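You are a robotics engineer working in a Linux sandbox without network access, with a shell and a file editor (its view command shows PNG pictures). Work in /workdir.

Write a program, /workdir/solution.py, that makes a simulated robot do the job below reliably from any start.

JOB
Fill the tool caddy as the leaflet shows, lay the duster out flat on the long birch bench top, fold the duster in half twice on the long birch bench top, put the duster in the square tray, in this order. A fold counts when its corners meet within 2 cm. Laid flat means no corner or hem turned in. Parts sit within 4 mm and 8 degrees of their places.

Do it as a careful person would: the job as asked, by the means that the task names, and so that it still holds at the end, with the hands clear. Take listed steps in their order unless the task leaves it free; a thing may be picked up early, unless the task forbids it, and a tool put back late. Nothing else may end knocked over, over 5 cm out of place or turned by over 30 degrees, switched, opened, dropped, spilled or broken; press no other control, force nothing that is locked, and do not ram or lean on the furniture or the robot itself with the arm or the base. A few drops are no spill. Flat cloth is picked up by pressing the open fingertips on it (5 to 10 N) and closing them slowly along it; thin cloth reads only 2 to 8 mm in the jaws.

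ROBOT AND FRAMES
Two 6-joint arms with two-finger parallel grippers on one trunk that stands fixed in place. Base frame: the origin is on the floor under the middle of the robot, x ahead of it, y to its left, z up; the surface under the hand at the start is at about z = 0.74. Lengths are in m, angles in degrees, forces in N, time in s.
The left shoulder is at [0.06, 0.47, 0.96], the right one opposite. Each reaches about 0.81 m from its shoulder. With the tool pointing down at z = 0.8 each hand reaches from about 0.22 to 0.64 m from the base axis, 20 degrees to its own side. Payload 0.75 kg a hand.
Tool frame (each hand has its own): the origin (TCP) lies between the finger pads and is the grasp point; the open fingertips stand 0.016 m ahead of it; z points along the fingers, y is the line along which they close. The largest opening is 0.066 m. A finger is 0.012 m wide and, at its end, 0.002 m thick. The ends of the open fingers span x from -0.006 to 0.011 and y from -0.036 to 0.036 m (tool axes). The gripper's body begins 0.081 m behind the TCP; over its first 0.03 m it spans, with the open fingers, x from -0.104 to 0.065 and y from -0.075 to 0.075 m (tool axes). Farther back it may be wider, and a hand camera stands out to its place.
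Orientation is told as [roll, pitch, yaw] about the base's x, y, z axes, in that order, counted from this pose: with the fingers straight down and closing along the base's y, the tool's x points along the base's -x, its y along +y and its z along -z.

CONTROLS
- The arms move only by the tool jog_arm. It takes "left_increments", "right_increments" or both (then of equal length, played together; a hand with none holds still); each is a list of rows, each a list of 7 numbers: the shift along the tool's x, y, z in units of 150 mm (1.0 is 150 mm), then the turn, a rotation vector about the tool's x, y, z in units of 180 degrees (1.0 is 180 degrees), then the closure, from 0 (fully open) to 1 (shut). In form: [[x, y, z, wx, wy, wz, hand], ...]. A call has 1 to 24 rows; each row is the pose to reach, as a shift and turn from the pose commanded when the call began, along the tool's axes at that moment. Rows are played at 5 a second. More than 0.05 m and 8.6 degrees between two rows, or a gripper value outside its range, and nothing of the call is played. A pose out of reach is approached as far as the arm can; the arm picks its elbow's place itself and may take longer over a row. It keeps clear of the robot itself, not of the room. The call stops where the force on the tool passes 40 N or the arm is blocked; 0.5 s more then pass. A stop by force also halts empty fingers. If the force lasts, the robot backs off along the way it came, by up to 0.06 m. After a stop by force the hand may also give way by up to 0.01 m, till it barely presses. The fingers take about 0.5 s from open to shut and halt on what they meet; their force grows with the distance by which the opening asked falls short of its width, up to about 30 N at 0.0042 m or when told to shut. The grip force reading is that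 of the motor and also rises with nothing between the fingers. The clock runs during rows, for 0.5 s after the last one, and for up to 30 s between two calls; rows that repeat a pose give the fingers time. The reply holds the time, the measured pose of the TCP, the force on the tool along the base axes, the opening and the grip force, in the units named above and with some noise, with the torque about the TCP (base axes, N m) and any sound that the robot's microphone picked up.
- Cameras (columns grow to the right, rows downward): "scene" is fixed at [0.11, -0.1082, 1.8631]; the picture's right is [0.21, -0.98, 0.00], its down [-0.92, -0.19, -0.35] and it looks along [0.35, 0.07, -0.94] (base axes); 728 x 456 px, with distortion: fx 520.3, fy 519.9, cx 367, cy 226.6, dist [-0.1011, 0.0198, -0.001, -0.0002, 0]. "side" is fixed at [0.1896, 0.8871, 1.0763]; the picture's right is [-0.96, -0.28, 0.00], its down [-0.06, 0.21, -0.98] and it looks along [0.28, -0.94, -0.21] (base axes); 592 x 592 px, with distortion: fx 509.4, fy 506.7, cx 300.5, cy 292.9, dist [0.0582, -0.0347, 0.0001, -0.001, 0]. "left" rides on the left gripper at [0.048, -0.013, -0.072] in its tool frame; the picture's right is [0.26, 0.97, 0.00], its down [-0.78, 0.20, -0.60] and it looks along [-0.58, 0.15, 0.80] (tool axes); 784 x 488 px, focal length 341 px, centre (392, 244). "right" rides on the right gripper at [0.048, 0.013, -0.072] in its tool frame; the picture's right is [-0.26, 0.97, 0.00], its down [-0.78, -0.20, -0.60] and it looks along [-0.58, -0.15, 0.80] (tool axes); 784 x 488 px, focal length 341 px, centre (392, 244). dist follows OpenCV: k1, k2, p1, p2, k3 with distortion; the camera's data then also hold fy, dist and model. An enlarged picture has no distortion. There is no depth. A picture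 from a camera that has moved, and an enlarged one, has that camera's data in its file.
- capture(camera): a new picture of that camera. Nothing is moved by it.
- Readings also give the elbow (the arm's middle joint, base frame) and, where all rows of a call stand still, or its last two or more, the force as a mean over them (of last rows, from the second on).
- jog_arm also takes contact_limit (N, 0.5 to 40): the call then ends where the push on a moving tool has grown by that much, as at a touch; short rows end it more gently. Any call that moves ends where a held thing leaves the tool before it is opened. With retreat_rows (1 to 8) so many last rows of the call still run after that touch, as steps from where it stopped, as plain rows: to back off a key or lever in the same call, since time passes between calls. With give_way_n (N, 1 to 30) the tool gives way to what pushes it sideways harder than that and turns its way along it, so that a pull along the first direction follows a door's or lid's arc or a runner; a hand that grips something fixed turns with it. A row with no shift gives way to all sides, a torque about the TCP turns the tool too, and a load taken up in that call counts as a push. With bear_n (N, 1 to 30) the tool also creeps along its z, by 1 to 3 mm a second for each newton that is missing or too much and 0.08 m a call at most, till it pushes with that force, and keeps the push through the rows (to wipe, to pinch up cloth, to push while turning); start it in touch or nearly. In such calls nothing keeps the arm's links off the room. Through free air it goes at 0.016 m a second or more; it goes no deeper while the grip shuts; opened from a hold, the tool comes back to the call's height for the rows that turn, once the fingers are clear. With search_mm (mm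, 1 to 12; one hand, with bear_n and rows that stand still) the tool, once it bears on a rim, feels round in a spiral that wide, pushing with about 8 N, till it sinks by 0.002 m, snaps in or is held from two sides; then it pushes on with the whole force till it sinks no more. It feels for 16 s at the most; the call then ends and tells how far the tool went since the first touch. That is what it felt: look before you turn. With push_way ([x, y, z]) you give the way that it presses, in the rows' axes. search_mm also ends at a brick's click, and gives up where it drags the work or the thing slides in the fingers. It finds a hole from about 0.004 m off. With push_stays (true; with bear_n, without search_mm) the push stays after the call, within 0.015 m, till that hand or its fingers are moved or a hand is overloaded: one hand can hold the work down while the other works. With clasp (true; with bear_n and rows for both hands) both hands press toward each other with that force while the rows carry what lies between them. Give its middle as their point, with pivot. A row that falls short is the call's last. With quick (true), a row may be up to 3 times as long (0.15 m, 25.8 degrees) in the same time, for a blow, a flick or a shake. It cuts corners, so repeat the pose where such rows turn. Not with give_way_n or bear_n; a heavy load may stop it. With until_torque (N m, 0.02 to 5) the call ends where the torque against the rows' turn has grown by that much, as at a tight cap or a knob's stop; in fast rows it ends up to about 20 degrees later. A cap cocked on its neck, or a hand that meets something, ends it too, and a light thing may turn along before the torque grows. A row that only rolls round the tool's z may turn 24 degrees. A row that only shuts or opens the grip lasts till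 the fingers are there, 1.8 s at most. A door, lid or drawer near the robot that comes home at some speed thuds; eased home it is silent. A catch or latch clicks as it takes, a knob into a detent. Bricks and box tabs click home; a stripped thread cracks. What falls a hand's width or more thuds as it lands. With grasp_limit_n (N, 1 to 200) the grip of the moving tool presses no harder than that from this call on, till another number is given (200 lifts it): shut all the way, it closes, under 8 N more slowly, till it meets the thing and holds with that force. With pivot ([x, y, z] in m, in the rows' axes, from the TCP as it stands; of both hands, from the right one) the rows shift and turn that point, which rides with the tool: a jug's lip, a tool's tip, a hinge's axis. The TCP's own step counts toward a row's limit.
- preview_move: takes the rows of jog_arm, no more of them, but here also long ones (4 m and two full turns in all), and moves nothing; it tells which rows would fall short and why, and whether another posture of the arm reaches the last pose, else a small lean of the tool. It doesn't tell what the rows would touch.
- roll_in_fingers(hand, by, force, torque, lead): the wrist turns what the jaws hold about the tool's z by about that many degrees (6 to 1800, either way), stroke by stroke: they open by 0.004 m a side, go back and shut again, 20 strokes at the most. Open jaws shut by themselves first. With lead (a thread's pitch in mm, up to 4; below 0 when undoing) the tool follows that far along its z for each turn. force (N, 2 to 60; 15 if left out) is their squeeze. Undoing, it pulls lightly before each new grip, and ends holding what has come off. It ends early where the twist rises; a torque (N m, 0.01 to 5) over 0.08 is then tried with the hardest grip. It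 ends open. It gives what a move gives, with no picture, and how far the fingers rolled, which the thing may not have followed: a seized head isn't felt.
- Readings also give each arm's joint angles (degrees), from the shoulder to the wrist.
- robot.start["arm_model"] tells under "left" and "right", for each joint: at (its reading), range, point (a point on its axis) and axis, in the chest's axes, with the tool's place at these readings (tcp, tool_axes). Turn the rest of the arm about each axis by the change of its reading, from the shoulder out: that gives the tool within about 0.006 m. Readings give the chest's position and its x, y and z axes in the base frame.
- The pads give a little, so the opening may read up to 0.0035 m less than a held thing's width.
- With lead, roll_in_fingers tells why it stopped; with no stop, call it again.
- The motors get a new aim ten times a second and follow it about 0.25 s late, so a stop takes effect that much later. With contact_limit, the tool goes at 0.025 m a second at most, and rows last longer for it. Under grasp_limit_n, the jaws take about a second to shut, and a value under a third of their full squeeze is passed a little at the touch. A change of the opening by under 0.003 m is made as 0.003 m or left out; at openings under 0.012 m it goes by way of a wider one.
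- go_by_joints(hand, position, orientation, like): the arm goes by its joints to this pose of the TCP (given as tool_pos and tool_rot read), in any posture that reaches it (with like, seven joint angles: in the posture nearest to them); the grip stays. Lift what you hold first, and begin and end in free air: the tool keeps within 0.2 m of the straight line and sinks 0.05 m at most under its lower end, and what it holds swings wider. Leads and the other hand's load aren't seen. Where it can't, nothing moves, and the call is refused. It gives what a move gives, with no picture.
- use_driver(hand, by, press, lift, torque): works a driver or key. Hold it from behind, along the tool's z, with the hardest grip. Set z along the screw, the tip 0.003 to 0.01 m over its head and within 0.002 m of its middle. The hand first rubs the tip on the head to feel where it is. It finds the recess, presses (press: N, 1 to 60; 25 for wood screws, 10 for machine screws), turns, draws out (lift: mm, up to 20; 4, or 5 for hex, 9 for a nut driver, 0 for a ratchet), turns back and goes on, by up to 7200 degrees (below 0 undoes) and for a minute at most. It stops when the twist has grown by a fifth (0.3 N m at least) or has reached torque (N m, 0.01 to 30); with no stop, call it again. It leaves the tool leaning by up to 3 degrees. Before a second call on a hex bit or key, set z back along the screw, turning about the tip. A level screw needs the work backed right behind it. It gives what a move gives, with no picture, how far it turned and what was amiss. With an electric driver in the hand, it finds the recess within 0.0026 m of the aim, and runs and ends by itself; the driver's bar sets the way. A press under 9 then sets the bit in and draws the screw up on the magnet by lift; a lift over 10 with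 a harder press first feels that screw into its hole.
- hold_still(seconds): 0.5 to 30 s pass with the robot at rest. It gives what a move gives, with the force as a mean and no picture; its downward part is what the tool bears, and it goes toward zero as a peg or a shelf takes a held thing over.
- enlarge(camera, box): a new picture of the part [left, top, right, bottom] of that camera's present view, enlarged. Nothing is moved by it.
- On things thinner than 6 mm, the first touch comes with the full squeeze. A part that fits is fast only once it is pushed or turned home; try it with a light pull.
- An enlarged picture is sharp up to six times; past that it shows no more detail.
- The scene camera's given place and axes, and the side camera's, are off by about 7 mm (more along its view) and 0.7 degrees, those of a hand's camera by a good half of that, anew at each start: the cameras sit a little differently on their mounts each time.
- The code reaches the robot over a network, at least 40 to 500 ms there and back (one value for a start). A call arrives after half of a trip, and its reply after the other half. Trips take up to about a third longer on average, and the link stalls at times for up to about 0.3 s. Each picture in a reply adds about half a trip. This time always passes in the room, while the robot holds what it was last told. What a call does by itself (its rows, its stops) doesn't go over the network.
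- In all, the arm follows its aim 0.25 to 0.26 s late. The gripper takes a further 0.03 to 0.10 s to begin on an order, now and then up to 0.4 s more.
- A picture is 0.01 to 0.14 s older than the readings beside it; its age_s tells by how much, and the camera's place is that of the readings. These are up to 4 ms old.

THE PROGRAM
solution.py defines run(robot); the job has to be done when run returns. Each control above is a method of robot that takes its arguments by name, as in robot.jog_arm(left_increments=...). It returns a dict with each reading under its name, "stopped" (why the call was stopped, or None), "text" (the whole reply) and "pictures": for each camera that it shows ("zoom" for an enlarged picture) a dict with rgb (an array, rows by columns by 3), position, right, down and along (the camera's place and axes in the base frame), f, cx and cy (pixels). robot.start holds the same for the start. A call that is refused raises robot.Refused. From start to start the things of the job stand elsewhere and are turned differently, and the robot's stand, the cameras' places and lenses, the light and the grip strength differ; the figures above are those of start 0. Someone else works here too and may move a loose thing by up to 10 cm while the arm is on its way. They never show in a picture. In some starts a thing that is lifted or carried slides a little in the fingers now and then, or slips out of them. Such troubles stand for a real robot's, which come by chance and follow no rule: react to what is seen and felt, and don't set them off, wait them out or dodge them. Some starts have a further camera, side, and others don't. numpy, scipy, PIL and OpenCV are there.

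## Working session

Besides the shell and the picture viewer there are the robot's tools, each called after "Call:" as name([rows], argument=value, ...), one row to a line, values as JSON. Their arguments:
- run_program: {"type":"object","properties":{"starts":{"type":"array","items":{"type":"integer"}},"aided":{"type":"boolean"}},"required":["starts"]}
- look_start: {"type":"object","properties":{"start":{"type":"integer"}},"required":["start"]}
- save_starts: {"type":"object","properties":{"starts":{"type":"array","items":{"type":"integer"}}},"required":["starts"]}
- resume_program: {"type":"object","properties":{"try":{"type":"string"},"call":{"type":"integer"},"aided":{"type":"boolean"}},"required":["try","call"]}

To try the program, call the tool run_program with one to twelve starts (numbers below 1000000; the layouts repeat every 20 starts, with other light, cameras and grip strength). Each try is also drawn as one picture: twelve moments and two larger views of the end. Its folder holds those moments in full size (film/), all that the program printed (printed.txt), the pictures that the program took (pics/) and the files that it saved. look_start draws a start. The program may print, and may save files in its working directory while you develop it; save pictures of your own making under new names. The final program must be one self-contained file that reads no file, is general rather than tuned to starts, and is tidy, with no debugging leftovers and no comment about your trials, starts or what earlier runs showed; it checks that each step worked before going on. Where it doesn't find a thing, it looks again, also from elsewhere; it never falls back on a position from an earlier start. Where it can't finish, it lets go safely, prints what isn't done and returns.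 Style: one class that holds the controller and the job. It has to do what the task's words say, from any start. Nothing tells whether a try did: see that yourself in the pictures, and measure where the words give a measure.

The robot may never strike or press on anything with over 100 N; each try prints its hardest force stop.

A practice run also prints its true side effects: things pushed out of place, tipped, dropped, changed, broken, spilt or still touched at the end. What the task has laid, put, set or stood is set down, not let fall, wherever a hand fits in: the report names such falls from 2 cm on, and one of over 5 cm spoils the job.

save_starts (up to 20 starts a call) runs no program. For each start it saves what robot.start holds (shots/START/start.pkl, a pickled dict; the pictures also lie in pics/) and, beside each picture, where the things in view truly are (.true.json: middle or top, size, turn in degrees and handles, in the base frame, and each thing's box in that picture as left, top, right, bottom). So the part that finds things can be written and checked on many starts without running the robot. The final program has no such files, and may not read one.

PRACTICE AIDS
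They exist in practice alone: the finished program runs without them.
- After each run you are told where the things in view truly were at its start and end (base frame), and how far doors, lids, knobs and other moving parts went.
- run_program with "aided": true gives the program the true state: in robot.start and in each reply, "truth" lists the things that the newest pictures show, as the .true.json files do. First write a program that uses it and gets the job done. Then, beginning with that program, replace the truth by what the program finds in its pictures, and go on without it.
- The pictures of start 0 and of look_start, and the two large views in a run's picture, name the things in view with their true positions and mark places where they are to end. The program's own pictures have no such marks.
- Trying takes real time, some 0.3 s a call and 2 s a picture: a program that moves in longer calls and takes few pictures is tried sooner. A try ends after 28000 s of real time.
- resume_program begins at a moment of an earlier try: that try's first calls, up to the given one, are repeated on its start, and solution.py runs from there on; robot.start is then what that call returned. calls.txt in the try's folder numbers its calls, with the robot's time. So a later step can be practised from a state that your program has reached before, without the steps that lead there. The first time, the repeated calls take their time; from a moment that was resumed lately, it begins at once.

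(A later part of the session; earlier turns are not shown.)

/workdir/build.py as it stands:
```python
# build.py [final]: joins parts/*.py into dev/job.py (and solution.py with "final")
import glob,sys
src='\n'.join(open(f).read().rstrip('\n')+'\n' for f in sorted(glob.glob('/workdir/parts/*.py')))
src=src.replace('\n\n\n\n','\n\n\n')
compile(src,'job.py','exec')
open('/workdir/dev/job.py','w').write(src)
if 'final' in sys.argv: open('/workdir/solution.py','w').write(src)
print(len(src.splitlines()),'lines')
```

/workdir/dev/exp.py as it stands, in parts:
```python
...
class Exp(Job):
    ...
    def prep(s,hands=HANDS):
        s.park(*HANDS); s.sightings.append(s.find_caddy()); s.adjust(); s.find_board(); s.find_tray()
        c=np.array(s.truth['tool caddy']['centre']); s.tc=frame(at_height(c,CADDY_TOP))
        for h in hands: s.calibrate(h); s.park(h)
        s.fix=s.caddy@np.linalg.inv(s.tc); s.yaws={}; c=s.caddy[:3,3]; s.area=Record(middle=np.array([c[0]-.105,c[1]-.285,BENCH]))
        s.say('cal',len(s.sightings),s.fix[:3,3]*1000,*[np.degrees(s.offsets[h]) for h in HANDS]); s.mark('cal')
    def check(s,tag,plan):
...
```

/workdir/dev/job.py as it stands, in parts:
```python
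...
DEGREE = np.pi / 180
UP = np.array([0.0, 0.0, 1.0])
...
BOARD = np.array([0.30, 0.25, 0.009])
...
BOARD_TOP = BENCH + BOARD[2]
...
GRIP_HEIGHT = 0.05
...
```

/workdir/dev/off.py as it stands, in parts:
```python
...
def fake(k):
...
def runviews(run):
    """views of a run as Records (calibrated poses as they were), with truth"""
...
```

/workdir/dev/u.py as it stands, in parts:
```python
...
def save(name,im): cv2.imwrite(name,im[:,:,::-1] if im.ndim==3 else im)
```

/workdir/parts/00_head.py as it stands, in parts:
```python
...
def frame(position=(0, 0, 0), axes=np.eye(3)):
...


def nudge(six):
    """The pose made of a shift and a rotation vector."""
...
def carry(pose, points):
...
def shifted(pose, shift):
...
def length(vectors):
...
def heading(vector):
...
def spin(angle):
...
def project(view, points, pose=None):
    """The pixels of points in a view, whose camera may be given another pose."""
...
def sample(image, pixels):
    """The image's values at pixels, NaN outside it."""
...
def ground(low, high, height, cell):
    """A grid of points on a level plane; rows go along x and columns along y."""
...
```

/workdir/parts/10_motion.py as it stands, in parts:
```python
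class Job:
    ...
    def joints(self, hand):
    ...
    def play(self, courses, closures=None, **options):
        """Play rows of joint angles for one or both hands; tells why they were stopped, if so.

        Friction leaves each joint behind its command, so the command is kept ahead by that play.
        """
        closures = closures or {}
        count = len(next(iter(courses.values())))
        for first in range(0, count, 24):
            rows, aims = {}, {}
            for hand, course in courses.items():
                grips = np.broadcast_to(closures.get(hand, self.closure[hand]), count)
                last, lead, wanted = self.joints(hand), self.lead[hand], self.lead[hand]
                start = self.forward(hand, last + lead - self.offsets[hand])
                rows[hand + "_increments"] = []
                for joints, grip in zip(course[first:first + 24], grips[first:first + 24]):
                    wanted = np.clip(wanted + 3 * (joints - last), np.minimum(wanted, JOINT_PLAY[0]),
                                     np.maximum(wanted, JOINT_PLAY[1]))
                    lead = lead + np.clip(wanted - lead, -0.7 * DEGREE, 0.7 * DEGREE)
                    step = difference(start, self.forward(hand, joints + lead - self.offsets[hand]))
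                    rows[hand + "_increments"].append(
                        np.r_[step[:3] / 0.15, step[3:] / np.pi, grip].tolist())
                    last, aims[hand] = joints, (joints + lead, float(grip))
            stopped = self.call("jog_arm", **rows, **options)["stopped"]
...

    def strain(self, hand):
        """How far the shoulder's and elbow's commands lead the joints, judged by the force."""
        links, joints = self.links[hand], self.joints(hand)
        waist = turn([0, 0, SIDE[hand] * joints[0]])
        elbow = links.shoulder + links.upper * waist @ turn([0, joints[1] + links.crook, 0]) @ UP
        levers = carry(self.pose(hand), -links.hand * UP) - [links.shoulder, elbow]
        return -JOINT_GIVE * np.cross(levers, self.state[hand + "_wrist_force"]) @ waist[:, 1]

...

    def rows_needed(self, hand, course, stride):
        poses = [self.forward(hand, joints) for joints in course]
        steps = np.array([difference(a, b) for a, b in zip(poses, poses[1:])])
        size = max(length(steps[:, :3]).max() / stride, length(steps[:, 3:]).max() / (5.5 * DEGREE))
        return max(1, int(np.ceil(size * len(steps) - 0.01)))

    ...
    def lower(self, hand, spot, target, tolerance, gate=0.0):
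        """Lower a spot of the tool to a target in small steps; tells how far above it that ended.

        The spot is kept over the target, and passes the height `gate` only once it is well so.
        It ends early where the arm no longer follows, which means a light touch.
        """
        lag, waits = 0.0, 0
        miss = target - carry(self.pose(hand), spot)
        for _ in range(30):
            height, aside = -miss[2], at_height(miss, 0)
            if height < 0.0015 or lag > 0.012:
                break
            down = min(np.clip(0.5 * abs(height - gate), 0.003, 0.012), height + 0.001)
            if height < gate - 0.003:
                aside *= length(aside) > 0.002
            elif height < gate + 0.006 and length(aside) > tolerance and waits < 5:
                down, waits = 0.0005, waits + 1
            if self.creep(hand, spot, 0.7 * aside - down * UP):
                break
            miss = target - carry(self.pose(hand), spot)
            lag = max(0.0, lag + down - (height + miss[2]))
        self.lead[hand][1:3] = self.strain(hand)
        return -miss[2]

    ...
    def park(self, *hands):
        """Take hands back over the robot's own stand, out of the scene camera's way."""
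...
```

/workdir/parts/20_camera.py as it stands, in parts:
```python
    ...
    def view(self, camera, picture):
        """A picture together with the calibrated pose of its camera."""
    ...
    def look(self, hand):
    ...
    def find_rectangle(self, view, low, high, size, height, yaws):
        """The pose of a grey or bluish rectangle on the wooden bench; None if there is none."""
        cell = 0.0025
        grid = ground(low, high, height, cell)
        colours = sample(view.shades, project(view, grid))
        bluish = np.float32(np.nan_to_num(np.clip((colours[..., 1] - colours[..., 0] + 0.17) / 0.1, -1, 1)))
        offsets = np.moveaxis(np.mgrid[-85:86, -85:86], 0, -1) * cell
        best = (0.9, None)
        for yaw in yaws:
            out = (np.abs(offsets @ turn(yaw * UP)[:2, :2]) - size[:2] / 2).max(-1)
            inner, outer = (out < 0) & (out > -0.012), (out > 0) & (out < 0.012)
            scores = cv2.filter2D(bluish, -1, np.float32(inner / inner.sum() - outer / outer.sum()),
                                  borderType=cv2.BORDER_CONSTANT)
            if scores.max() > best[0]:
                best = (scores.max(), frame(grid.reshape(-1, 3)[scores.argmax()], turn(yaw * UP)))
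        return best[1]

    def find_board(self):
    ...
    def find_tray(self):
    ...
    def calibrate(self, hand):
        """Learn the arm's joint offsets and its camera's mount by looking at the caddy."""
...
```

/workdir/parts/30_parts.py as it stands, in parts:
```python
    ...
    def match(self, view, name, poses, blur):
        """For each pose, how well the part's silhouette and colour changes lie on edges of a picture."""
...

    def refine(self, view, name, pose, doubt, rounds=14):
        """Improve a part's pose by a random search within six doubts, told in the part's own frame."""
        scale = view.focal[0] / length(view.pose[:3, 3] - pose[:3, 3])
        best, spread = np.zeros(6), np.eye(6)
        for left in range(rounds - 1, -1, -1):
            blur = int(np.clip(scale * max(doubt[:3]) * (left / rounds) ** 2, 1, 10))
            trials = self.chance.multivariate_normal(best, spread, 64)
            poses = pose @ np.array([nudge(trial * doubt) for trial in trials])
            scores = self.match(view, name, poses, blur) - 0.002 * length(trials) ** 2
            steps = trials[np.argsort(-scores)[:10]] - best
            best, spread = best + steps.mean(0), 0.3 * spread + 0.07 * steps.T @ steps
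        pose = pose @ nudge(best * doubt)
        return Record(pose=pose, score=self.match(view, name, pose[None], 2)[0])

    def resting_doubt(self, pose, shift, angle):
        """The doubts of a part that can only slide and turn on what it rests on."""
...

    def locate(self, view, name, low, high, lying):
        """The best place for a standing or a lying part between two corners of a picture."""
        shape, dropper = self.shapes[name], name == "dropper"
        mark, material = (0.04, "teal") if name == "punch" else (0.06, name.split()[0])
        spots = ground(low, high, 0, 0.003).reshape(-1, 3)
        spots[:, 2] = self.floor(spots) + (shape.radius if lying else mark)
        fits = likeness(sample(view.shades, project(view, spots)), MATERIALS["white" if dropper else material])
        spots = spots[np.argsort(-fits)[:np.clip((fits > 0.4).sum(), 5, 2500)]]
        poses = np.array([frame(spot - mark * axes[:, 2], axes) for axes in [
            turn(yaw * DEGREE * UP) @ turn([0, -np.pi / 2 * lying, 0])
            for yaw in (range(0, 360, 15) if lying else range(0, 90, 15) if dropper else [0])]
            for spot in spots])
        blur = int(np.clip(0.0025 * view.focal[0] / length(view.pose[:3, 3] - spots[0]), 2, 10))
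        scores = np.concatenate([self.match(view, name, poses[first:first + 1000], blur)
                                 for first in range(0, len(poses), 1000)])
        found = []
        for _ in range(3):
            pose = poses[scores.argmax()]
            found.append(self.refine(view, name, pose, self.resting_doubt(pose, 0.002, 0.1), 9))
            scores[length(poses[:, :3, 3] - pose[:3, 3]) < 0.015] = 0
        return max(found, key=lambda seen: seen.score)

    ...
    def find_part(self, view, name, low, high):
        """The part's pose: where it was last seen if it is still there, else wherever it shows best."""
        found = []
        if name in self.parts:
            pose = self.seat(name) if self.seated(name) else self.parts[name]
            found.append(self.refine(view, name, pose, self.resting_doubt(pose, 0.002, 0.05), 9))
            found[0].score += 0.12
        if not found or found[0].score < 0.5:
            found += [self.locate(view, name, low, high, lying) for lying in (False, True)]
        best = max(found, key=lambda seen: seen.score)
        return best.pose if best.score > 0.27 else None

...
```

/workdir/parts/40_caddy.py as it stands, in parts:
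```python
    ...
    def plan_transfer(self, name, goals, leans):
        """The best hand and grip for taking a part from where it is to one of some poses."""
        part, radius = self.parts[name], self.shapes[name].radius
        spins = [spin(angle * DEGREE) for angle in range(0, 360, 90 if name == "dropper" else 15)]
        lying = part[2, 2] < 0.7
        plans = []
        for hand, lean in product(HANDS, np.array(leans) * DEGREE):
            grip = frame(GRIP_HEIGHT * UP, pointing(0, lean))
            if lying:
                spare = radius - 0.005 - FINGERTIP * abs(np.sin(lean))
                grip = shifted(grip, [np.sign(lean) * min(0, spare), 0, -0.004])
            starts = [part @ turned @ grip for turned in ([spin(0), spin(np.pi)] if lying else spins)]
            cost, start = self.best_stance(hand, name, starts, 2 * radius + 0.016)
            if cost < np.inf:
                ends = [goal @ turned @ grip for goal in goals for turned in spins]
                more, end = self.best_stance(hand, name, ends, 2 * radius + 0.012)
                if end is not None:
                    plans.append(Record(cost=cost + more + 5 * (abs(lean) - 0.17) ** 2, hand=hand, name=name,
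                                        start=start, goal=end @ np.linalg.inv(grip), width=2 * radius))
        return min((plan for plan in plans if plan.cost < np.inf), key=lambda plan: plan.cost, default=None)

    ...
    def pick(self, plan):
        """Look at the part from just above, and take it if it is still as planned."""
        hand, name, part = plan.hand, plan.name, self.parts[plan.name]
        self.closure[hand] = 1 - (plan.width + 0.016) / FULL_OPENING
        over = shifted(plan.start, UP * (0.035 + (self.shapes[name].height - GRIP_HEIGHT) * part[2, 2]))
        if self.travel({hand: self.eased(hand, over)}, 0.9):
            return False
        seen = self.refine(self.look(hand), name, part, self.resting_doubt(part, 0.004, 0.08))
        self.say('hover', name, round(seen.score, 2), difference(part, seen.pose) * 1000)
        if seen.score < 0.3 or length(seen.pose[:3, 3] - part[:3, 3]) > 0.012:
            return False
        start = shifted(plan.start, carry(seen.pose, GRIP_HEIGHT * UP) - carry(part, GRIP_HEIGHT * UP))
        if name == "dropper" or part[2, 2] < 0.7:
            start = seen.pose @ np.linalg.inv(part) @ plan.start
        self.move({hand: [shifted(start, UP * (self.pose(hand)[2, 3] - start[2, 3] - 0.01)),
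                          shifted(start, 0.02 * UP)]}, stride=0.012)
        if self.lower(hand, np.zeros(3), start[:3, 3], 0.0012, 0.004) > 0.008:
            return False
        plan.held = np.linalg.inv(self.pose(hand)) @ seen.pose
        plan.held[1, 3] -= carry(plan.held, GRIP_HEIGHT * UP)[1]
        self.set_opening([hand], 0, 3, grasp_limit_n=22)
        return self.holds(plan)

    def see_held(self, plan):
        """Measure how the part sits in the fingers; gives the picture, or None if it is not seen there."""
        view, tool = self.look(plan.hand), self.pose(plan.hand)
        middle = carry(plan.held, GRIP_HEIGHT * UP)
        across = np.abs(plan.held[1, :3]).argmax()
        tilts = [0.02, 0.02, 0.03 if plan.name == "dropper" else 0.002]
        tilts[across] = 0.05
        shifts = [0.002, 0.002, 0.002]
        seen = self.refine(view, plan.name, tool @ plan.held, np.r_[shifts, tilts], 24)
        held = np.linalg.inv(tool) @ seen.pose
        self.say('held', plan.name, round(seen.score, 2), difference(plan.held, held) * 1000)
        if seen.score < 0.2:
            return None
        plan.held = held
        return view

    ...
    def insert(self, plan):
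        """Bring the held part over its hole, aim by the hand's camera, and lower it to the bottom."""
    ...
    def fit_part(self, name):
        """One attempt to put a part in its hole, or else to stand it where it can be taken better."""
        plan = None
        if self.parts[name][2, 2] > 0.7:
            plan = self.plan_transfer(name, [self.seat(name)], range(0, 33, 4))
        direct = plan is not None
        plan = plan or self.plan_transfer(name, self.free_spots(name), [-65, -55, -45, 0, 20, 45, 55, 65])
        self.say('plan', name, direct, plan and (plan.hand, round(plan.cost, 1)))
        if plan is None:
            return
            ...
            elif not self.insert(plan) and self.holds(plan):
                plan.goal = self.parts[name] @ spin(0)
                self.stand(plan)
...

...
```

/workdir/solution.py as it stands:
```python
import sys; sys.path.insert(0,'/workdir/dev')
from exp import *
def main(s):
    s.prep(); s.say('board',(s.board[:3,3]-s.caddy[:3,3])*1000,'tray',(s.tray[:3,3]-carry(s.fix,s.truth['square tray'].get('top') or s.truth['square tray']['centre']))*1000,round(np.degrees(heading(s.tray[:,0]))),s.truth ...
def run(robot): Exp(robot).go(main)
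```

Call:
run_program(starts=[42,43], aided=true)

```text
start 42: the program ran to its end; ended at 352 s after 245 calls; force stops 0; side effects: none; picture: runs/017_start42/film.png
truly, at the start (base frame, m): parts tube middle [0.402, 0.077, 0.783], turned -96.0 degrees; parts tube middle [0.425, -0.045, 0.754], turned 176.0 degrees; parts tube middle [0.346, 0.179, 0.783], turned -51.0 degrees; parts tube middle [0.319, 0.115, 0.783], turned -16.0 degrees; gear oil dropper middle [0.369, 0.024, 0.789], turned -145.0 degrees; round pin punch middle [0.38, 0.13, 0.791], turned -90.0 degrees; duster middle [0.437, -0.135, 0.757], its own corners [[0.537, -0.094, 0.741], [0.526, -0.177, 0.75], [0.338, -0.13, 0.742], [0.435, -0.047, 0.74]], 25% lying open; long birch bench top top [0.62, -0.16, 0.74], turned -90.0 degrees; square tray top [0.384, -0.455, 0.744], turned -87.0 degrees; caddy board middle [0.4, 0.13, 0.744], turned -90.0 degrees; tool caddy middle [0.485, 0.13, 0.766], turned -90.0 degrees
truly, at the end (base frame, m): parts tube middle [0.507, 0.186, 0.793], turned -142.0 degrees; parts tube middle [0.509, 0.129, 0.793], turned -30.0 degrees; parts tube middle [0.509, 0.073, 0.793], turned -98.0 degrees; parts tube middle [0.463, 0.185, 0.793], turned -46.0 degrees; gear oil dropper middle [0.462, 0.13, 0.799], turned 180.0 degrees; round pin punch middle [0.463, 0.074, 0.801], turned -102.0 degrees; duster middle [0.437, -0.136, 0.756], its own corners [[0.537, -0.094, 0.742], [0.526, -0.177, 0.75], [0.337, -0.13, 0.742], [0.431, -0.048, 0.741]], 25% lying open; long birch bench top top [0.62, -0.16, 0.74], turned -90.0 degrees; square tray top [0.384, -0.455, 0.744], turned -87.0 degrees; caddy board middle [0.4, 0.13, 0.744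], turned -90.0 degrees

start 43: the program ran to its end; ended at 242 s after 126 calls; force stops 0; side effects: ca red is still touched; picture: runs/017_start43/film.png
truly, at the start (base frame, m): parts tube middle [0.401, 0.04, 0.783], turned -117.0 degrees; parts tube middle [0.375, -0.025, 0.783], turned -70.0 degrees; parts tube middle [0.382, 0.166, 0.783], turned -61.0 degrees; parts tube middle [0.374, 0.11, 0.783], turned 51.0 degrees; gear oil dropper middle [0.438, 0.118, 0.789], turned 41.0 degrees; round pin punch middle [0.43, 0.08, 0.791], turned -90.0 degrees; duster middle [0.439, -0.237, 0.758], its own corners [[0.489, -0.17, 0.741], [0.534, -0.237, 0.744], [0.353, -0.282, 0.741], [0.368, -0.16, 0.751]], 29% lying open; long birch bench top top [0.67, -0.21, 0.74], turned -90.0 degrees; square tray top [0.427, -0.499, 0.744], turned -82.0 degrees; caddy board middle [0.45, 0.08, 0.744], turned -90.0 degrees; tool caddy middle [0.535, 0.08, 0.766], turned -90.0 degrees
truly, at the end (base frame, m): parts tube middle [0.401, 0.04, 0.783], turned -117.0 degrees; parts tube middle [0.375, -0.025, 0.783], turned -70.0 degrees; parts tube middle [0.557, 0.027, 0.88], turned -119.0 degrees; parts tube middle [0.374, 0.11, 0.783], turned 51.0 degrees; gear oil dropper middle [0.438, 0.118, 0.789], turned 41.0 degrees; round pin punch middle [0.43, 0.08, 0.791], turned -90.0 degrees; duster middle [0.439, -0.237, 0.758], its own corners [[0.489, -0.17, 0.741], [0.534, -0.237, 0.744], [0.353, -0.282, 0.741], [0.368, -0.16, 0.751]], 29% lying open; long birch bench top top [0.67, -0.21, 0.74], turned -90.0 degrees; square tray top [0.427, -0.499, 0.744], turned -82.0 degrees; tool caddy middle [0.535, 0.08, 0.766], turned -90.0 degrees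; caddy board middle [0.45, 0.08, 0.744], turned -90.0 degrees; caddy leaflet middle [0.884, -0.148, 0.873], turned -99.0 degrees
EXC Refused('row 1 steps farther than a row can; nothing moved')
```

```bash
cd /workdir && for k in 42 43; do cut -c1-170 runs/017_start$k/out.txt | head -60; done
```

```text
[36 59s 46r] cal 15 [ 3.1 -5.4  0. ] [-2.1 -0.3  0.   2.7  2.2  1.4] [ 2.4  0.2 -0.2 -4.2 -3.6 -2.4]
[36 59s 46r] MARK cal
[36 59s 46r] board [-77.8  -7.3 -34. ] tray [-7.6 -6.2 16. ] 3 -87.0 [array([0.1, 2. ], dtype=float32), array([-2.2,  2.5], dtype=float32), array([1.9, 4.3], dtype=float3
[37 59s 57r] survey red:2 blu:lie2 bla:1 yel:1 dro:0 pun:0 [0.485, 0.13, 0.766] -90.0
[37 59s 57r] plan red tube True ('left', np.float64(0.2))
[41 74s 65r] hover red tube 0.67 [-1.6 -0.3 -0.1 -0.5 -0.3 50.6]
[51 89s 77r] held red tube 0.48 [ 1.4  0.2 -0.4 16.8  0.4 -0.3]
[51 89s 77r] rings [22 16  0  0 24] [ 0.1  0.2 -0. ]
[51 89s 77r] over foot [ 0.9  0.4 32.1] est-true [ 0.8 -0.2  0. ] tilt 1.0 1 yaw -98.0 F [-5.1, 3.7, 1.8]
[64 101s 86r] lowered -0.2 foot [ 1.3 -0.8 -0.2] est-true [ 1.  -0.4 -0.2] tilt 1.0 1 yaw -98.0 F [0.4, -0.1, 4.7]
[68 109s 92r] survey red:IN blu:lie2 bla:1 yel:1 dro:0 pun:1 [0.485, 0.13, 0.766] -90.0
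[68 109s 92r] plan blue tube False ('right', np.float64(3.7))
[70 115s 97r] hover blue tube 0.43 [-0.8 -0.1 -7.1 -0.5 -1.4  2.5]
[86 139s 136r] stand foot [-0.7  2.1 28.4] est-true [227.2 105.    5.4] tilt 0.3 0 yaw -31.0 F [-0.1, -0.9, 2.0]
[91 145s 141r] stood foot [-0.6 -0.5 -3.6] est-true [227.6 104.9   5.3] tilt 1.5 2 yaw -31.0 F [-0.9, -2.0, 3.5]
[96 156s 149r] survey red:IN blu:1 bla:1 yel:1 dro:0 pun:1 [0.485, 0.13, 0.766] -90.0
[96 156s 149r] plan blue tube True ('left', np.float64(0.1))
[100 163s 153r] hover blue tube 0.55 [-2.6 -0.6 -0.4  0.7 -0.3 36.8]
[109 177s 163r] held blue tube 0.45 [ 1.8 -0.2 -0.1  7.8 10.  -0.2]
[109 177s 163r] rings [ 0 19 23  0 27] [0.1 0.4 0.4]
[109 177s 163r] over foot [-1.7 -1.2 29.6] est-true [ 0.6 -0.5 -0.4] tilt 0.7 0 yaw -29.0 F [3.5, -3.5, 1.9]
[122 189s 172r] lowered -0.3 foot [ 0.6  0.2 -0.3] est-true [ 0.4  0.5 -0.3] tilt 1.2 1 yaw -30.0 F [-4.1, 3.8, 1.5]
[126 197s 178r] survey red:IN blu:IN bla:1 yel:1 dro:1 pun:1 [0.485, 0.13, 0.766] -90.0
[126 197s 178r] plan black tube True ('left', np.float64(0.1))
[128 202s 184r] hover black tube 0.5 [ 0.1  0.2 -0.5  1.2 -0.4 38.8]
[138 216s 199r] held black tube 0.31 [  2.   -0.6   0.5  27.3 -12.6   0.2]
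[138 216s 199r] rings [ 0  0 24 31  0] [-0.2  0.2  0.3]
[138 216s 199r] over foot [ 1.9 -4.2 36.7] est-true [ 0.9 -0.4 -0.3] tilt 1.8 1 yaw -140.0 F [0.8, 0.0, 2.8]
[151 228s 211r] lowered -0.3 foot [ 1.1  0.2 -0.3] est-true [ 0.4  0.2 -0.4] tilt 2.2 1 yaw -140.0 F [-3.6, 2.9, 4.4]
[155 236s 218r] survey red:IN blu:IN bla:IN yel:1 dro:1 pun:1 [0.485, 0.13, 0.766] -90.0
[155 236s 218r] plan yellow tube True ('left', np.float64(0.1))
[157 240s 222r] hover yellow tube 0.65 [-1.8  1.3 -0.1  0.1  0.1 53.4]
[166 253s 234r] held yellow tube 0.63 [ 0.3 -0.  -0.6 24.1 -1.  -0.2]
[166 253s 234r] rings [ 3  0 20 21  6] [0.1 0.6 0.3]
[166 253s 234r] over foot [-0.6 -1.4 34.9] est-true [ 0.2  0.1 -0.1] tilt 1.0 0 yaw -46.0 F [0.7, 0.3, 3.0]
[179 265s 244r] lowered -0.3 foot [ 1.5 -0.7 -0.3] est-true [ 0.3 -0.3 -0.3] tilt 1.2 0 yaw -46.0 F [-0.5, 1.2, 4.9]
[183 273s 250r] survey red:IN blu:IN bla:IN yel:IN dro:0 pun:1 [0.485, 0.13, 0.766] -90.0
[183 273s 250r] plan dropper True ('left', np.float64(0.5))
[185 277s 253r] hover dropper 0.5 [-0.4  1.7 -0.   0.3 -0.2  9.4]
[197 293s 263r] held dropper 0.32 [-0.7 -2.5  0.9  1.  -7.5  6.4]
[197 293s 263r] rings [ 0 19  7  2  1] [-0.3  0.5  0.4]
[197 293s 263r] over foot [-1.6 -3.2 33.9] est-true [-0.6 -0.2 -0.1] tilt 0.1 1 yaw 180.0 F [-3.6, 4.5, 2.2]
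[210 305s 271r] lowered -0.2 foot [-0.1  0.5 -0.2] est-true [ 0.3 -0.5 -0.3] tilt 1.6 2 yaw 180.0 F [-4.1, 3.8, 4.7]
[214 313s 276r] survey red:IN blu:IN bla:IN yel:IN dro:IN pun:1 [0.485, 0.13, 0.766] -90.0
[214 313s 276r] plan punch True ('left', np.float64(0.1))
[218 319s 280r] hover punch 0.51 [ -1.    0.5  -0.1   0.   -0.5 -22. ]
[228 332s 290r] held punch 0.49 [-1.   0.  -0.6  7.6 14.3 -0.1]
[228 332s 290r] rings [ 9 10  9  0 24] [-0.2  0.4 -0.3]
[228 332s 290r] over foot [-0.4 -1.  36.9] est-true [ 0.1 -0.4 -0.2] tilt 1.0 0 yaw -102.0 F [-1.7, 1.0, 2.1]
[241 345s 300r] lowered -0.3 foot [ 0.7  0.6 -0.3] est-true [ 0.3  0.4 -0.3] tilt 0.8 0 yaw -102.0 F [-4.5, 3.5, 4.5]
[245 352s 305r] survey red:IN blu:IN bla:IN yel:IN dro:IN pun:IN [0.485, 0.13, 0.766] -90.0
[245 352s 305r] MARK filled
[35 77s 51r] cal 15 [ 2.7 -0.1  0. ] [-0.3  0.1 -0.3  1.8 -0.8 -2. ] [ 0.4  0.  -0.6 -1.4 -0.   0.4]
[35 77s 51r] MARK cal
[35 77s 51r] board [-75.2   7.4 -34. ] tray [ 3.1  6.5 16. ] 7 -82.0 [array([-1.5,  1.3], dtype=float32), array([-1.7,  1.8], dtype=float32), array([-0.8,  0.5], dtype=fl
[36 77s 60r] survey red:2 blu:1 bla:1 yel:1 dro:1 pun:1 [0.535, 0.08, 0.766] -90.0
[36 77s 60r] plan red tube True ('left', np.float64(1.7))
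[39 91s 69r] hover red tube 0.47 [-1.3 -2.5 -0.   0.7  0.4 44. ]
[53 116s 85r] held red tube 0.37 [-0.4 -0.8  1.1 17.5  9.2  0.9]
[53 116s 85r] rings [ 0  0  0  0 10] [ 0.2 -0.8  0.8]
[53 116s 85r] over foot [-95.9  62.6  22.9] est-true [ 0.1 -0.  -0.1] tilt 1.1 1 yaw -113.0 F [5.5, -3.8, -0.7]
[55 118s 88r] held red tube 0.4 [ 0.1  0.1  0.1 -1.7 -9.9  0.2]
[55 118s 88r] rings None [0. 0. 0.]
[55 118s 88r] over foot [-95.4  62.1  23.7] est-true [ 0.4 -0.3  0.7] tilt 0.8 1 yaw -113.0 F [6.1, -5.0, -0.8]
[57 120s 90r] held red tube 0.35 [ 0.2  0.2 -0.1  1.8  9.5  0.4]
[57 120s 90r] rings None [0. 0. 0.]
[57 120s 90r] over foot [-94.8  64.1  23.4] est-true [ 0.4 -1.4  0.4] tilt 0.8 1 yaw -113.0 F [-4.1, 1.5, -2.4]
[59 123s 92r] held red tube 0.4 [  0.3  -0.2   0.2  -2.6 -11.1  -0.1]
[59 123s 92r] rings None [0. 0. 0.]
[59 123s 92r] over foot [-92.7  60.5  26.9] est-true [-0.  -1.   0.9] tilt 1.0 2 yaw -113.0 F [1.7, -1.7, 0.0]
[61 125s 95r] held red tube 0.39 [-0.3  0.3  0.1  1.2  3.4 -0. ]
[61 125s 95r] rings [ 0  0  0  0 13] [ 0.3 -1.2  0.6]
[61 125s 95r] over foot [-92.8  62.2  26.2] est-true [-0.1  0.6  0.2] tilt 0.8 2 yaw -113.0 F [1.5, -1.2, 0.4]
[63 126s 97r] held red tube 0.37 [-0.2  0.  -0.2  2.1  8.1 -0.1]
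[63 126s 97r] rings None [0. 0. 0.]
[63 126s 97r] over foot [-93.8  62.4  22.2] est-true [ 0.2 -0.6  0.2] tilt 0.1 2 yaw -113.0 F [10.2, -7.7, -1.8]
[64 132s 102r] stand foot [-0.4  1.8 25.1] est-true [ 174.6 -145.4   10.1] tilt 0.4 1 yaw -64.0 F [0.3, -0.3, 3.0]
[72 143s 113r] stood foot [ 1.8 -2.4 -0.2] est-true [ 174.7 -145.8    9.8] tilt 1.1 1 yaw -63.0 F [-6.7, 3.3, 19.4]
[76 152s 121r] survey red:2 blu:1 bla:1 yel:1 dro:1 pun:1 [0.535, 0.08, 0.766] -90.0
[76 152s 121r] plan red tube True ('left', np.float64(1.7))
[79 159s 125r] hover red tube 0.47 [-1.4 -2.5  0.  -0.4  0.2 24.9]
[92 182s 140r] held red tube 0.38 [  0.7  -0.3   0.2  18.3 -19.2  -0.2]
[92 182s 140r] rings None [0. 0. 0.]
[92 182s 140r] over foot [-97.1  65.2  17.8] est-true [-0.2 -1.4  0.8] tilt 1.0 0 yaw -113.0 F [11.0, -7.6, -4.4]
[94 184s 143r] held red tube 0.38 [-0.2  0.2  0.5 -1.  -1.3  0.1]
[94 184s 143r] rings None [0. 0. 0.]
[94 184s 143r] over foot [-99.8  64.6  24.1] est-true [-0.5 -0.7  1.1] tilt 0.8 1 yaw -113.0 F [9.3, -7.1, -3.5]
[96 186s 145r] held red tube 0.37 [ 0.1  0.3 -0.2  0.2 -0.3  0.2]
[96 186s 145r] rings None [0. 0. 0.]
[96 186s 145r] over foot [-97.9  65.   20.7] est-true [ 0.4 -1.2  0.7] tilt 0.6 1 yaw -113.0 F [-3.9, 1.1, -1.4]
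[98 189s 148r] held red tube 0.38 [-0.2 -0.2  0.2  0.4  1.7  0.2]
[98 189s 148r] rings [ 0  0  0  0 20] [-0.  -0.8  1.1]
[98 189s 148r] over foot [-94.6  64.8  29.1] est-true [-0.9  0.   0.1] tilt 0.6 1 yaw -114.0 F [-4.8, 2.6, -2.3]
[100 191s 150r] held red tube 0.39 [ 0.1 -0.1 -0.1 -0.2 -0.1  0. ]
[100 191s 150r] rings None [0. 0. 0.]
[100 191s 150r] over foot [-97.6  64.6  23.9] est-true [ 0.6 -1.3  0.9] tilt 0.4 1 yaw -113.0 F [-1.7, 1.3, -0.7]
[102 193s 152r] held red tube 0.38 [-0.1  0.1 -0.   0.7  0.9 -0.3]
[102 193s 152r] rings None [0. 0. 0.]
[102 193s 152r] over foot [-97.4  64.6  24.2] est-true [-0.2 -1.4  1.2] tilt 0.4 1 yaw -113.0 F [-1.1, -0.2, -2.4]
[103 198s 157r] stand foot [ 1.3  1.2 26.9] est-true [ 172.1 -148.    10.9] tilt 0.5 1 yaw -62.0 F [-0.4, -0.8, 3.3]
[111 210s 170r] stood foot [ 1.8 -2.3 -0.7] est-true [ 171.7 -147.8    9.3] tilt 1.0 1 yaw -63.0 F [-6.0, 3.0, 18.7]
[115 218s 176r] survey red:2 blu:2 bla:1 yel:1 dro:1 pun:1 [0.535, 0.08, 0.766] -90.0
[115 218s 177r] plan red tube True ('left', np.float64(1.7))
[118 225s 181r] hover red tube 0.49 [-1.4 -2.6  0.   0.1 -0.1 51.5]
[125 241s 194r] _answer:53 < call:67 < call:294 < call:21 < play:321 < move:386 < insert:947 Refused('row 1 steps farther than a row can; nothing moved')
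```

```bash
cd /workdir && python - <<'E'
s=open('parts/30_parts.py').read()
a=s.index("    def refine"); b=s.index("    def locate")
s=s[:a]+'''    def refine(self, view, name, pose, pivot, doubt, rounds):
        """Improve a part's pose by a random search within six doubts, told in the frame `pivot`."""
        scale = view.focal[0] / length(view.pose[:3, 3] - pose[:3, 3])
        inside = np.linalg.inv(pivot) @ pose
        best, spread = np.zeros(6), np.eye(6)
        for left in range(rounds - 1, -1, -1):
            blur = int(np.clip(scale * max(doubt[:3]) * (left / rounds) ** 2, 1, 10))
            trials = self.chance.multivariate_normal(best, spread, 64)
            poses = pivot @ np.array([nudge(trial * doubt) for trial in trials]) @ inside
            scores = self.match(view, name, poses, blur) - 0.002 * length(trials) ** 2
            steps = trials[np.argsort(-scores)[:10]] - best
            best, spread = best + steps.mean(0), 0.3 * spread + 0.07 * steps.T @ steps
        pose = pivot @ nudge(best * doubt) @ inside
        return Record(pose=pose, score=self.match(view, name, pose[None], 2)[0])

    def refine_resting(self, view, name, pose, shift, rounds=9):
        """Improve the pose of a part that can only slide and turn on what it rests on."""
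        angle = 0.09 if name == "dropper" or pose[2, 2] < 0.7 else 0.0
        return self.refine(view, name, pose, frame(carry(pose, 0.03 * UP)),
                           np.array([shift, shift, 0.0003, 0, 0, angle]), rounds)

'''+s[b:]
s=s.replace("self.refine(view, name, pose, self.resting_doubt(pose, 0.002, 0.1), 9)","self.refine_resting(view, name, pose, 0.002)")
s=s.replace("self.refine(view, name, pose, self.resting_doubt(pose, 0.002, 0.05), 9)","self.refine_resting(view, name, pose, 0.002)")
open('parts/30_parts.py','w').write(s)

s=open('parts/40_caddy.py').read()
s=s.replace("self.refine(self.look(hand), name, part, self.resting_doubt(part, 0.004, 0.08))","self.refine_resting(self.look(hand), name, part, 0.004, 14)")
s=s.replace('''        start = shifted(plan.start, carry(seen.pose, GRIP_HEIGHT * UP) - carry(part, GRIP_HEIGHT * UP))
        if name == "dropper" or part[2, 2] < 0.7:
            start = seen.pose @ np.linalg.inv(part) @ plan.start
''','''        start = seen.pose @ np.linalg.inv(part) @ plan.start
''')
s=s.replace("goal=end @ np.linalg.inv(grip), width=2 * radius))","goal=end @ np.linalg.inv(start) @ part,\n                                        width=2 * radius))")
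a=s.index("        middle = carry(plan.held, GRIP"); b=s.index("        held = np.linalg.inv(tool) @ seen.pose")
s=s[:a]+'''        doubt = np.array([0.002, 0.0008, 0.002, 0.015, 0.05, 0.015])
        seen = self.refine(view, plan.name, tool @ plan.held, tool, doubt, 24)
'''+s[b:]
s=s.replace("plan.goal = self.parts[name] @ spin(0)","plan.goal = self.parts[name]")
open('parts/40_caddy.py','w').write(s)

s=open('parts/10_motion.py').read()
s=s.replace('''        closures = closures or {}
        count = len(next(iter(courses.values())))
''','''        courses = self.subdivide({hand: np.c_[course, np.broadcast_to(
            (closures or self.closure)[hand], len(course))] for hand, course in courses.items()})
        count = len(next(iter(courses.values())))
''').replace('''                grips = np.broadcast_to(closures.get(hand, self.closure[hand]), count)
''','').replace("for joints, grip in zip(course[first:first + 24], grips[first:first + 24]):","for joints, grip in zip(course[first:first + 24, :6], course[first:first + 24, 6]):")
s=s.replace('''    def strain(self''','''    def subdivide(self, courses):
        """Put rows in between wherever a course would step farther than a row may."""
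        courses = {hand: np.vstack([np.r_[self.joints(hand), course[0, 6]], course])
                   for hand, course in courses.items()}
        count = len(next(iter(courses.values())))
        pieces = [max(self.rows_needed(hand, np.linspace(*course[row:row + 2, :6], 3), 0.036, 6.4)
                      for hand, course in courses.items()) for row in range(count - 1)]
        times = [row + piece / many for row, many in enumerate(pieces) for piece in range(1, many + 1)]
        return {hand: np.array([np.interp(times, range(count), column) for column in course.T]).T
                for hand, course in courses.items()}

    def strain(self''')
s=s.replace("def rows_needed(self, hand, course, stride):","def rows_needed(self, hand, course, stride, degrees=5.5):").replace("/ (5.5 * DEGREE))","/ DEGREE / degrees)")
s=s.replace("if height < 0.0015 or lag > 0.012:","if height < 0.0015 or lag > (0.004 if self.strain(hand)[0] > 1.6 * DEGREE else 0.012):")
open('parts/10_motion.py','w').write(s)
E
python build.py; rm -f v/a.png; cat > t9.py <<'E'
import sys; sys.path.insert(0,"/workdir/dev")
from off import *
j=fake(0); T=[]
for k in range(20,32):
    vs,keep,log=runviews(f'013_start{k}'); v=vs[3]; c=keep['caddy'][:2,3]
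    b=j.find_rectangle(v,c-.33,c+(.2,.33),BOARD-.01,BOARD_TOP,np.arange(-12,13)*DEGREE); print(k,(b[:2,3]-c)*1000,np.degrees(heading(b[:,0])).round(),end=' | ')
    if k<24:
        g=ground(c-(.3,.2),c+(.15,.2),BOARD_TOP,.0015); p=sample(v.shades,project(v,g)); T.append(np.uint8(np.nan_to_num(np.clip((p[...,1]-p[...,0]+.17)/.1,-1,1))*127+128))
save('v/a.png',np.hstack(T))
E
python t9.py
```

```text
1144 lines
20 [-82.5   0. ] 0.0 | 21 [-85.   0.] 0.0 | 22 [-85.   0.] 0.0 | 23 [-82.5   0. ] 0.0 | 24 [-85.   0.] 0.0 | 25 [-85.    2.5] 0.0 | 26 [-85.   0.] 0.0 | 27 [-87.5   2.5] 0.0 | 28 [-85.   0.] 0.0 | 29 [-85.    2.5] 0.0 | 30 [-85.   0.] 0.0 | 31 [-85.   0.] 0.0 | 
```

View /workdir/v/a.png

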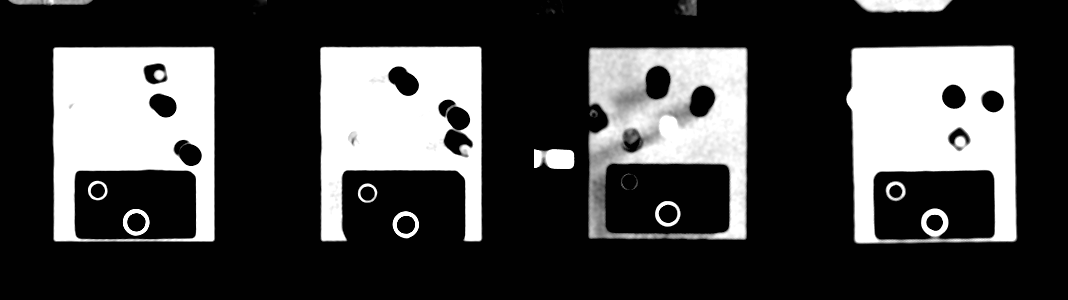

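```bash
cd /workdir && python - <<'E'
s=open('parts/20_camera.py').read()
s=s.replace('''        bluish = np.float32(np.nan_to_num(np.clip((colours[..., 1] - colours[..., 0] + 0.17) / 0.1, -1, 1)))
''','''        bluish = colours[..., 1] - colours[..., 0]
        bluish = np.nan_to_num(np.clip((bluish - np.nanpercentile(bluish, 35) - 0.25) / 0.1, -1, 1))
''')
open('parts/20_camera.py','w').write(s)
s=open('dev/exp.py').read()
s=s.replace("s.find_board(); s.find_tray()\n","s.find_board()\n").replace("s.calibrate(h); s.park(h)\n","s.calibrate(h); s.park(h)\n        s.find_board(); s.find_tray()\n")
s=s.replace("[(c*100)[:2] for c in s.casts.values()]","''")
open('dev/exp.py','w').write(s)
E
sed -i 's/,\[(c\*100)\[:2\] for c in s.casts.values()\]//' solution.py; python build.py
cat > brief.py <<'E'
import sys,glob,re
for d in sorted(glob.glob(f'/workdir/runs/{sys.argv[1]}_*')):
    L=open(d+'/out.txt').read().splitlines(); print('==',d.split('/')[-1],L[-1][:22])
    hov=[l.split('hover ')[1].split(' [')[0].split()[-1] for l in L if '] hover' in l]; held=[l.split('held ')[1].split(' [')[0].split()[-1] for l in L if '] held' in l]
    print('hover',*hov,'\nheld',*held,'\nlowered',*[l.split('lowered ')[1].split()[0] for l in L if '] lowered' in l])
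    err=[max(abs(float(x)) for x in re.search(r'est-true \[(.*?)\]',l).group(1).split()) for l in L if '] over' in l]; print('err',*err)
    for l in L:
        if any(k in l for k in('STOP','LOST','False','None','Error','Refused','board')): print(l[:200])
    print([l for l in L if 'survey' in l][-1])
E
```

```text
1145 lines
```

Call:
run_program(starts=[43,46,48,51,56,58], aided=true)

```text
start 43: the program ran to its end; ended at 440 s after 246 calls; force stops 0; side effects: none; picture: runs/018_start43/film.png
truly, at the start (base frame, m): parts tube middle [0.401, 0.04, 0.783], turned -117.0 degrees; parts tube middle [0.375, -0.025, 0.783], turned -70.0 degrees; parts tube middle [0.382, 0.166, 0.783], turned -61.0 degrees; parts tube middle [0.374, 0.11, 0.783], turned 51.0 degrees; gear oil dropper middle [0.438, 0.118, 0.789], turned 41.0 degrees; round pin punch middle [0.43, 0.08, 0.791], turned -90.0 degrees; duster middle [0.439, -0.237, 0.758], its own corners [[0.489, -0.17, 0.741], [0.534, -0.237, 0.744], [0.353, -0.282, 0.741], [0.368, -0.16, 0.751]], 29% lying open; long birch bench top top [0.67, -0.21, 0.74], turned -90.0 degrees; square tray top [0.427, -0.499, 0.744], turned -82.0 degrees; caddy board middle [0.45, 0.08, 0.744], turned -90.0 degrees; tool caddy middle [0.535, 0.08, 0.766], turned -90.0 degrees
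truly, at the end (base frame, m): parts tube middle [0.557, 0.136, 0.793], turned -162.0 degrees; parts tube middle [0.559, 0.08, 0.793], turned -86.0 degrees; parts tube middle [0.559, 0.023, 0.793], turned -16.0 degrees; parts tube middle [0.513, 0.135, 0.793], turned 67.0 degrees; gear oil dropper middle [0.513, 0.081, 0.799], turned 180.0 degrees; round pin punch middle [0.512, 0.023, 0.801], turned -31.0 degrees; duster middle [0.439, -0.237, 0.758], its own corners [[0.489, -0.17, 0.741], [0.534, -0.237, 0.744], [0.353, -0.282, 0.741], [0.368, -0.16, 0.751]], 29% lying open; long birch bench top top [0.67, -0.21, 0.74], turned -90.0 degrees; square tray top [0.427, -0.499, 0.744], turned -82.0 degrees

start 46: the program ran to its end; ended at 511 s after 273 calls; force stops 0; side effects: none; picture: runs/018_start46/film.png
truly, at the start (base frame, m): parts tube middle [0.314, 0.009, 0.783], turned -95.0 degrees; parts tube middle [0.426, -0.036, 0.753], turned 178.0 degrees; parts tube middle [0.378, 0.215, 0.783], turned -90.0 degrees; parts tube middle [0.367, 0.049, 0.783], turned -32.0 degrees; gear oil dropper middle [0.316, 0.17, 0.789], turned -140.0 degrees; round pin punch middle [0.38, 0.13, 0.791], turned -90.0 degrees; duster middle [0.41, -0.145, 0.757], its own corners [[0.466, -0.09, 0.741], [0.503, -0.16, 0.747], [0.332, -0.159, 0.741], [0.33, -0.105, 0.747]], 24% lying open; long birch bench top top [0.62, -0.16, 0.74], turned -90.0 degrees; square tray top [0.387, -0.447, 0.744], turned -95.0 degrees; caddy board middle [0.4, 0.13, 0.744], turned -90.0 degrees; tool caddy middle [0.485, 0.13, 0.766], turned -90.0 degrees
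truly, at the end (base frame, m): parts tube middle [0.509, 0.185, 0.793], turned -96.0 degrees; parts tube middle [0.509, 0.129, 0.793], turned 34.0 degrees; parts tube middle [0.509, 0.073, 0.793], turned -59.0 degrees; parts tube middle [0.463, 0.185, 0.793], turned -1.0 degrees; gear oil dropper middle [0.463, 0.129, 0.799], turned -91.0 degrees; round pin punch middle [0.463, 0.073, 0.801], turned -60.0 degrees; duster middle [0.41, -0.145, 0.756], its own corners [[0.468, -0.088, 0.741], [0.503, -0.16, 0.747], [0.332, -0.159, 0.741], [0.331, -0.105, 0.747]], 24% lying open; long birch bench top top [0.62, -0.16, 0.74], turned -90.0 degrees; square tray top [0.387, -0.447, 0.744], turned -95.0 degrees; caddy board middle [0.4, 0.13, 0.744], turned -90.0 degrees

start 48: the program ran to its end; ended at 459 s after 311 calls; force stops 0; side effects: none; picture: runs/018_start48/film.png
truly, at the start (base frame, m): parts tube middle [0.401, -0.006, 0.783], turned 45.0 degrees; parts tube middle [0.343, -0.087, 0.753], turned 0.0 degrees; parts tube middle [0.346, 0.003, 0.783], turned -117.0 degrees; parts tube middle [0.382, 0.097, 0.783], turned 54.0 degrees; gear oil dropper middle [0.375, 0.147, 0.789], turned 102.0 degrees; round pin punch middle [0.43, 0.08, 0.791], turned -90.0 degrees; duster middle [0.524, -0.227, 0.756], its own corners [[0.589, -0.19, 0.741], [0.619, -0.264, 0.745], [0.446, -0.213, 0.741], [0.498, -0.139, 0.741]], 25% lying open; long birch bench top top [0.67, -0.21, 0.74], turned -90.0 degrees; square tray top [0.413, -0.492, 0.744], turned -94.0 degrees; caddy board middle [0.45, 0.08, 0.744], turned -90.0 degrees; tool caddy middle [0.535, 0.08, 0.766], turned -90.0 degrees; square tray middle [0.413, -0.492, 0.752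], turned -94.0 degrees
truly, at the end (base frame, m): parts tube middle [0.558, 0.135, 0.793], turned 60.0 degrees; parts tube middle [0.557, 0.08, 0.793], turned -74.0 degrees; parts tube middle [0.558, 0.023, 0.793], turned -146.0 degrees; parts tube middle [0.513, 0.135, 0.793], turned 84.0 degrees; gear oil dropper middle [0.512, 0.08, 0.799], turned 180.0 degrees; round pin punch middle [0.512, 0.024, 0.801], turned -29.0 degrees; duster middle [0.524, -0.227, 0.756], its own corners [[0.589, -0.19, 0.741], [0.619, -0.264, 0.745], [0.446, -0.213, 0.741], [0.498, -0.139, 0.741]], 25% lying open; long birch bench top top [0.67, -0.21, 0.74], turned -90.0 degrees; square tray top [0.413, -0.492, 0.744], turned -94.0 degrees

start 51: the program ran to its end; ended at 381 s after 211 calls; force stops 0; side effects: none; picture: runs/018_start51/film.png
truly, at the start (base frame, m): parts tube middle [0.348, 0.016, 0.783], turned -157.0 degrees; parts tube middle [0.345, -0.04, 0.783], turned -42.0 degrees; parts tube middle [0.412, 0.039, 0.783], turned -115.0 degrees; parts tube middle [0.396, 0.119, 0.783], turned 161.0 degrees; gear oil dropper middle [0.342, 0.121, 0.789], turned -170.0 degrees; round pin punch middle [0.43, 0.08, 0.791], turned -90.0 degrees; duster middle [0.506, -0.161, 0.757], its own corners [[0.592, -0.12, 0.742], [0.601, -0.201, 0.748], [0.452, -0.119, 0.741], [0.499, -0.068, 0.741]], 24% lying open; long birch bench top top [0.67, -0.21, 0.74], turned -90.0 degrees; square tray top [0.42, -0.495, 0.744], turned -81.0 degrees; caddy board middle [0.45, 0.08, 0.744], turned -90.0 degrees; tool caddy middle [0.535, 0.08, 0.766], turned -90.0 degrees
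truly, at the end (base frame, m): parts tube middle [0.557, 0.136, 0.793], turned -142.0 degrees; parts tube middle [0.559, 0.08, 0.793], turned 2.0 degrees; parts tube middle [0.558, 0.024, 0.793], turned -176.0 degrees; parts tube middle [0.511, 0.137, 0.793], turned 160.0 degrees; gear oil dropper middle [0.513, 0.079, 0.799], turned -90.0 degrees; round pin punch middle [0.511, 0.025, 0.801], turned -90.0 degrees; duster middle [0.506, -0.161, 0.757], its own corners [[0.592, -0.12, 0.742], [0.601, -0.201, 0.748], [0.452, -0.119, 0.741], [0.499, -0.068, 0.741]], 24% lying open; long birch bench top top [0.67, -0.21, 0.74], turned -90.0 degrees; square tray top [0.42, -0.495, 0.744], turned -81.0 degrees

start 56: the program ran to its end; ended at 355 s after 232 calls; force stops 0; side effects: none; picture: runs/018_start56/film.png
truly, at the start (base frame, m): parts tube middle [0.333, -0.042, 0.754], turned -9.0 degrees; parts tube middle [0.317, 0.079, 0.783], turned 49.0 degrees; parts tube middle [0.297, 0.169, 0.783], turned 165.0 degrees; parts tube middle [0.297, 0.127, 0.783], turned -90.0 degrees; gear oil dropper middle [0.395, 0.186, 0.789], turned 140.0 degrees; round pin punch middle [0.38, 0.13, 0.791], turned -90.0 degrees; duster middle [0.341, -0.137, 0.756], its own corners [[0.417, -0.098, 0.741], [0.425, -0.179, 0.744], [0.264, -0.121, 0.741], [0.315, -0.044, 0.741]], 25% lying open; long birch bench top top [0.62, -0.16, 0.74], turned -90.0 degrees; square tray top [0.388, -0.447, 0.744], turned -86.0 degrees; caddy board middle [0.4, 0.13, 0.744], turned -90.0 degrees; tool caddy middle [0.485, 0.13, 0.766], turned -90.0 degrees
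truly, at the end (base frame, m): parts tube middle [0.509, 0.185, 0.793], turned 54.0 degrees; parts tube middle [0.507, 0.131, 0.793], turned 63.0 degrees; parts tube middle [0.508, 0.075, 0.793], turned -136.0 degrees; parts tube middle [0.463, 0.186, 0.793], turned -45.0 degrees; gear oil dropper middle [0.463, 0.129, 0.799], turned 180.0 degrees; round pin punch middle [0.462, 0.075, 0.801], turned -61.0 degrees; duster middle [0.341, -0.137, 0.756], its own corners [[0.417, -0.098, 0.741], [0.425, -0.179, 0.744], [0.264, -0.121, 0.741], [0.317, -0.041, 0.741]], 25% lying open; long birch bench top top [0.62, -0.16, 0.74], turned -90.0 degrees; square tray top [0.388, -0.447, 0.744], turned -86.0 degrees; caddy board middle [0.4, 0.13, 0.744], turned -90.0 degrees

start 58: the program ran to its end; ended at 342 s after 220 calls; force stops 0; side effects: none; picture: runs/018_start58/film.png
truly, at the start (base frame, m): parts tube middle [0.334, -0.035, 0.783], turned -153.0 degrees; parts tube middle [0.433, 0.136, 0.783], turned 107.0 degrees; parts tube middle [0.506, -0.036, 0.783], turned -27.0 degrees; parts tube middle [0.338, 0.042, 0.783], turned -116.0 degrees; gear oil dropper middle [0.37, 0.123, 0.789], turned -20.0 degrees; round pin punch middle [0.43, 0.08, 0.791], turned -90.0 degrees; duster middle [0.431, -0.13, 0.755], its own corners [[0.532, -0.115, 0.741], [0.51, -0.195, 0.742], [0.354, -0.085, 0.741], [0.46, -0.036, 0.756]], 28% lying open; long birch bench top top [0.67, -0.21, 0.74], turned -90.0 degrees; square tray top [0.394, -0.496, 0.744], turned -92.0 degrees; caddy board middle [0.45, 0.08, 0.744], turned -90.0 degrees; tool caddy middle [0.535, 0.08, 0.766], turned -90.0 degrees
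truly, at the end (base frame, m): parts tube middle [0.559, 0.136, 0.793], turned -138.0 degrees; parts tube middle [0.557, 0.081, 0.793], turned 152.0 degrees; parts tube middle [0.558, 0.025, 0.793], turned -12.0 degrees; parts tube middle [0.513, 0.135, 0.793], turned -87.0 degrees; gear oil dropper middle [0.513, 0.08, 0.799], turned 0.0 degrees; round pin punch middle [0.511, 0.025, 0.801], turned -91.0 degrees; duster middle [0.431, -0.13, 0.755], its own corners [[0.532, -0.115, 0.741], [0.51, -0.195, 0.742], [0.354, -0.085, 0.741], [0.46, -0.036, 0.756]], 28% lying open; long birch bench top top [0.67, -0.21, 0.74], turned -90.0 degrees; square tray top [0.394, -0.496, 0.744], turned -92.0 degrees
```

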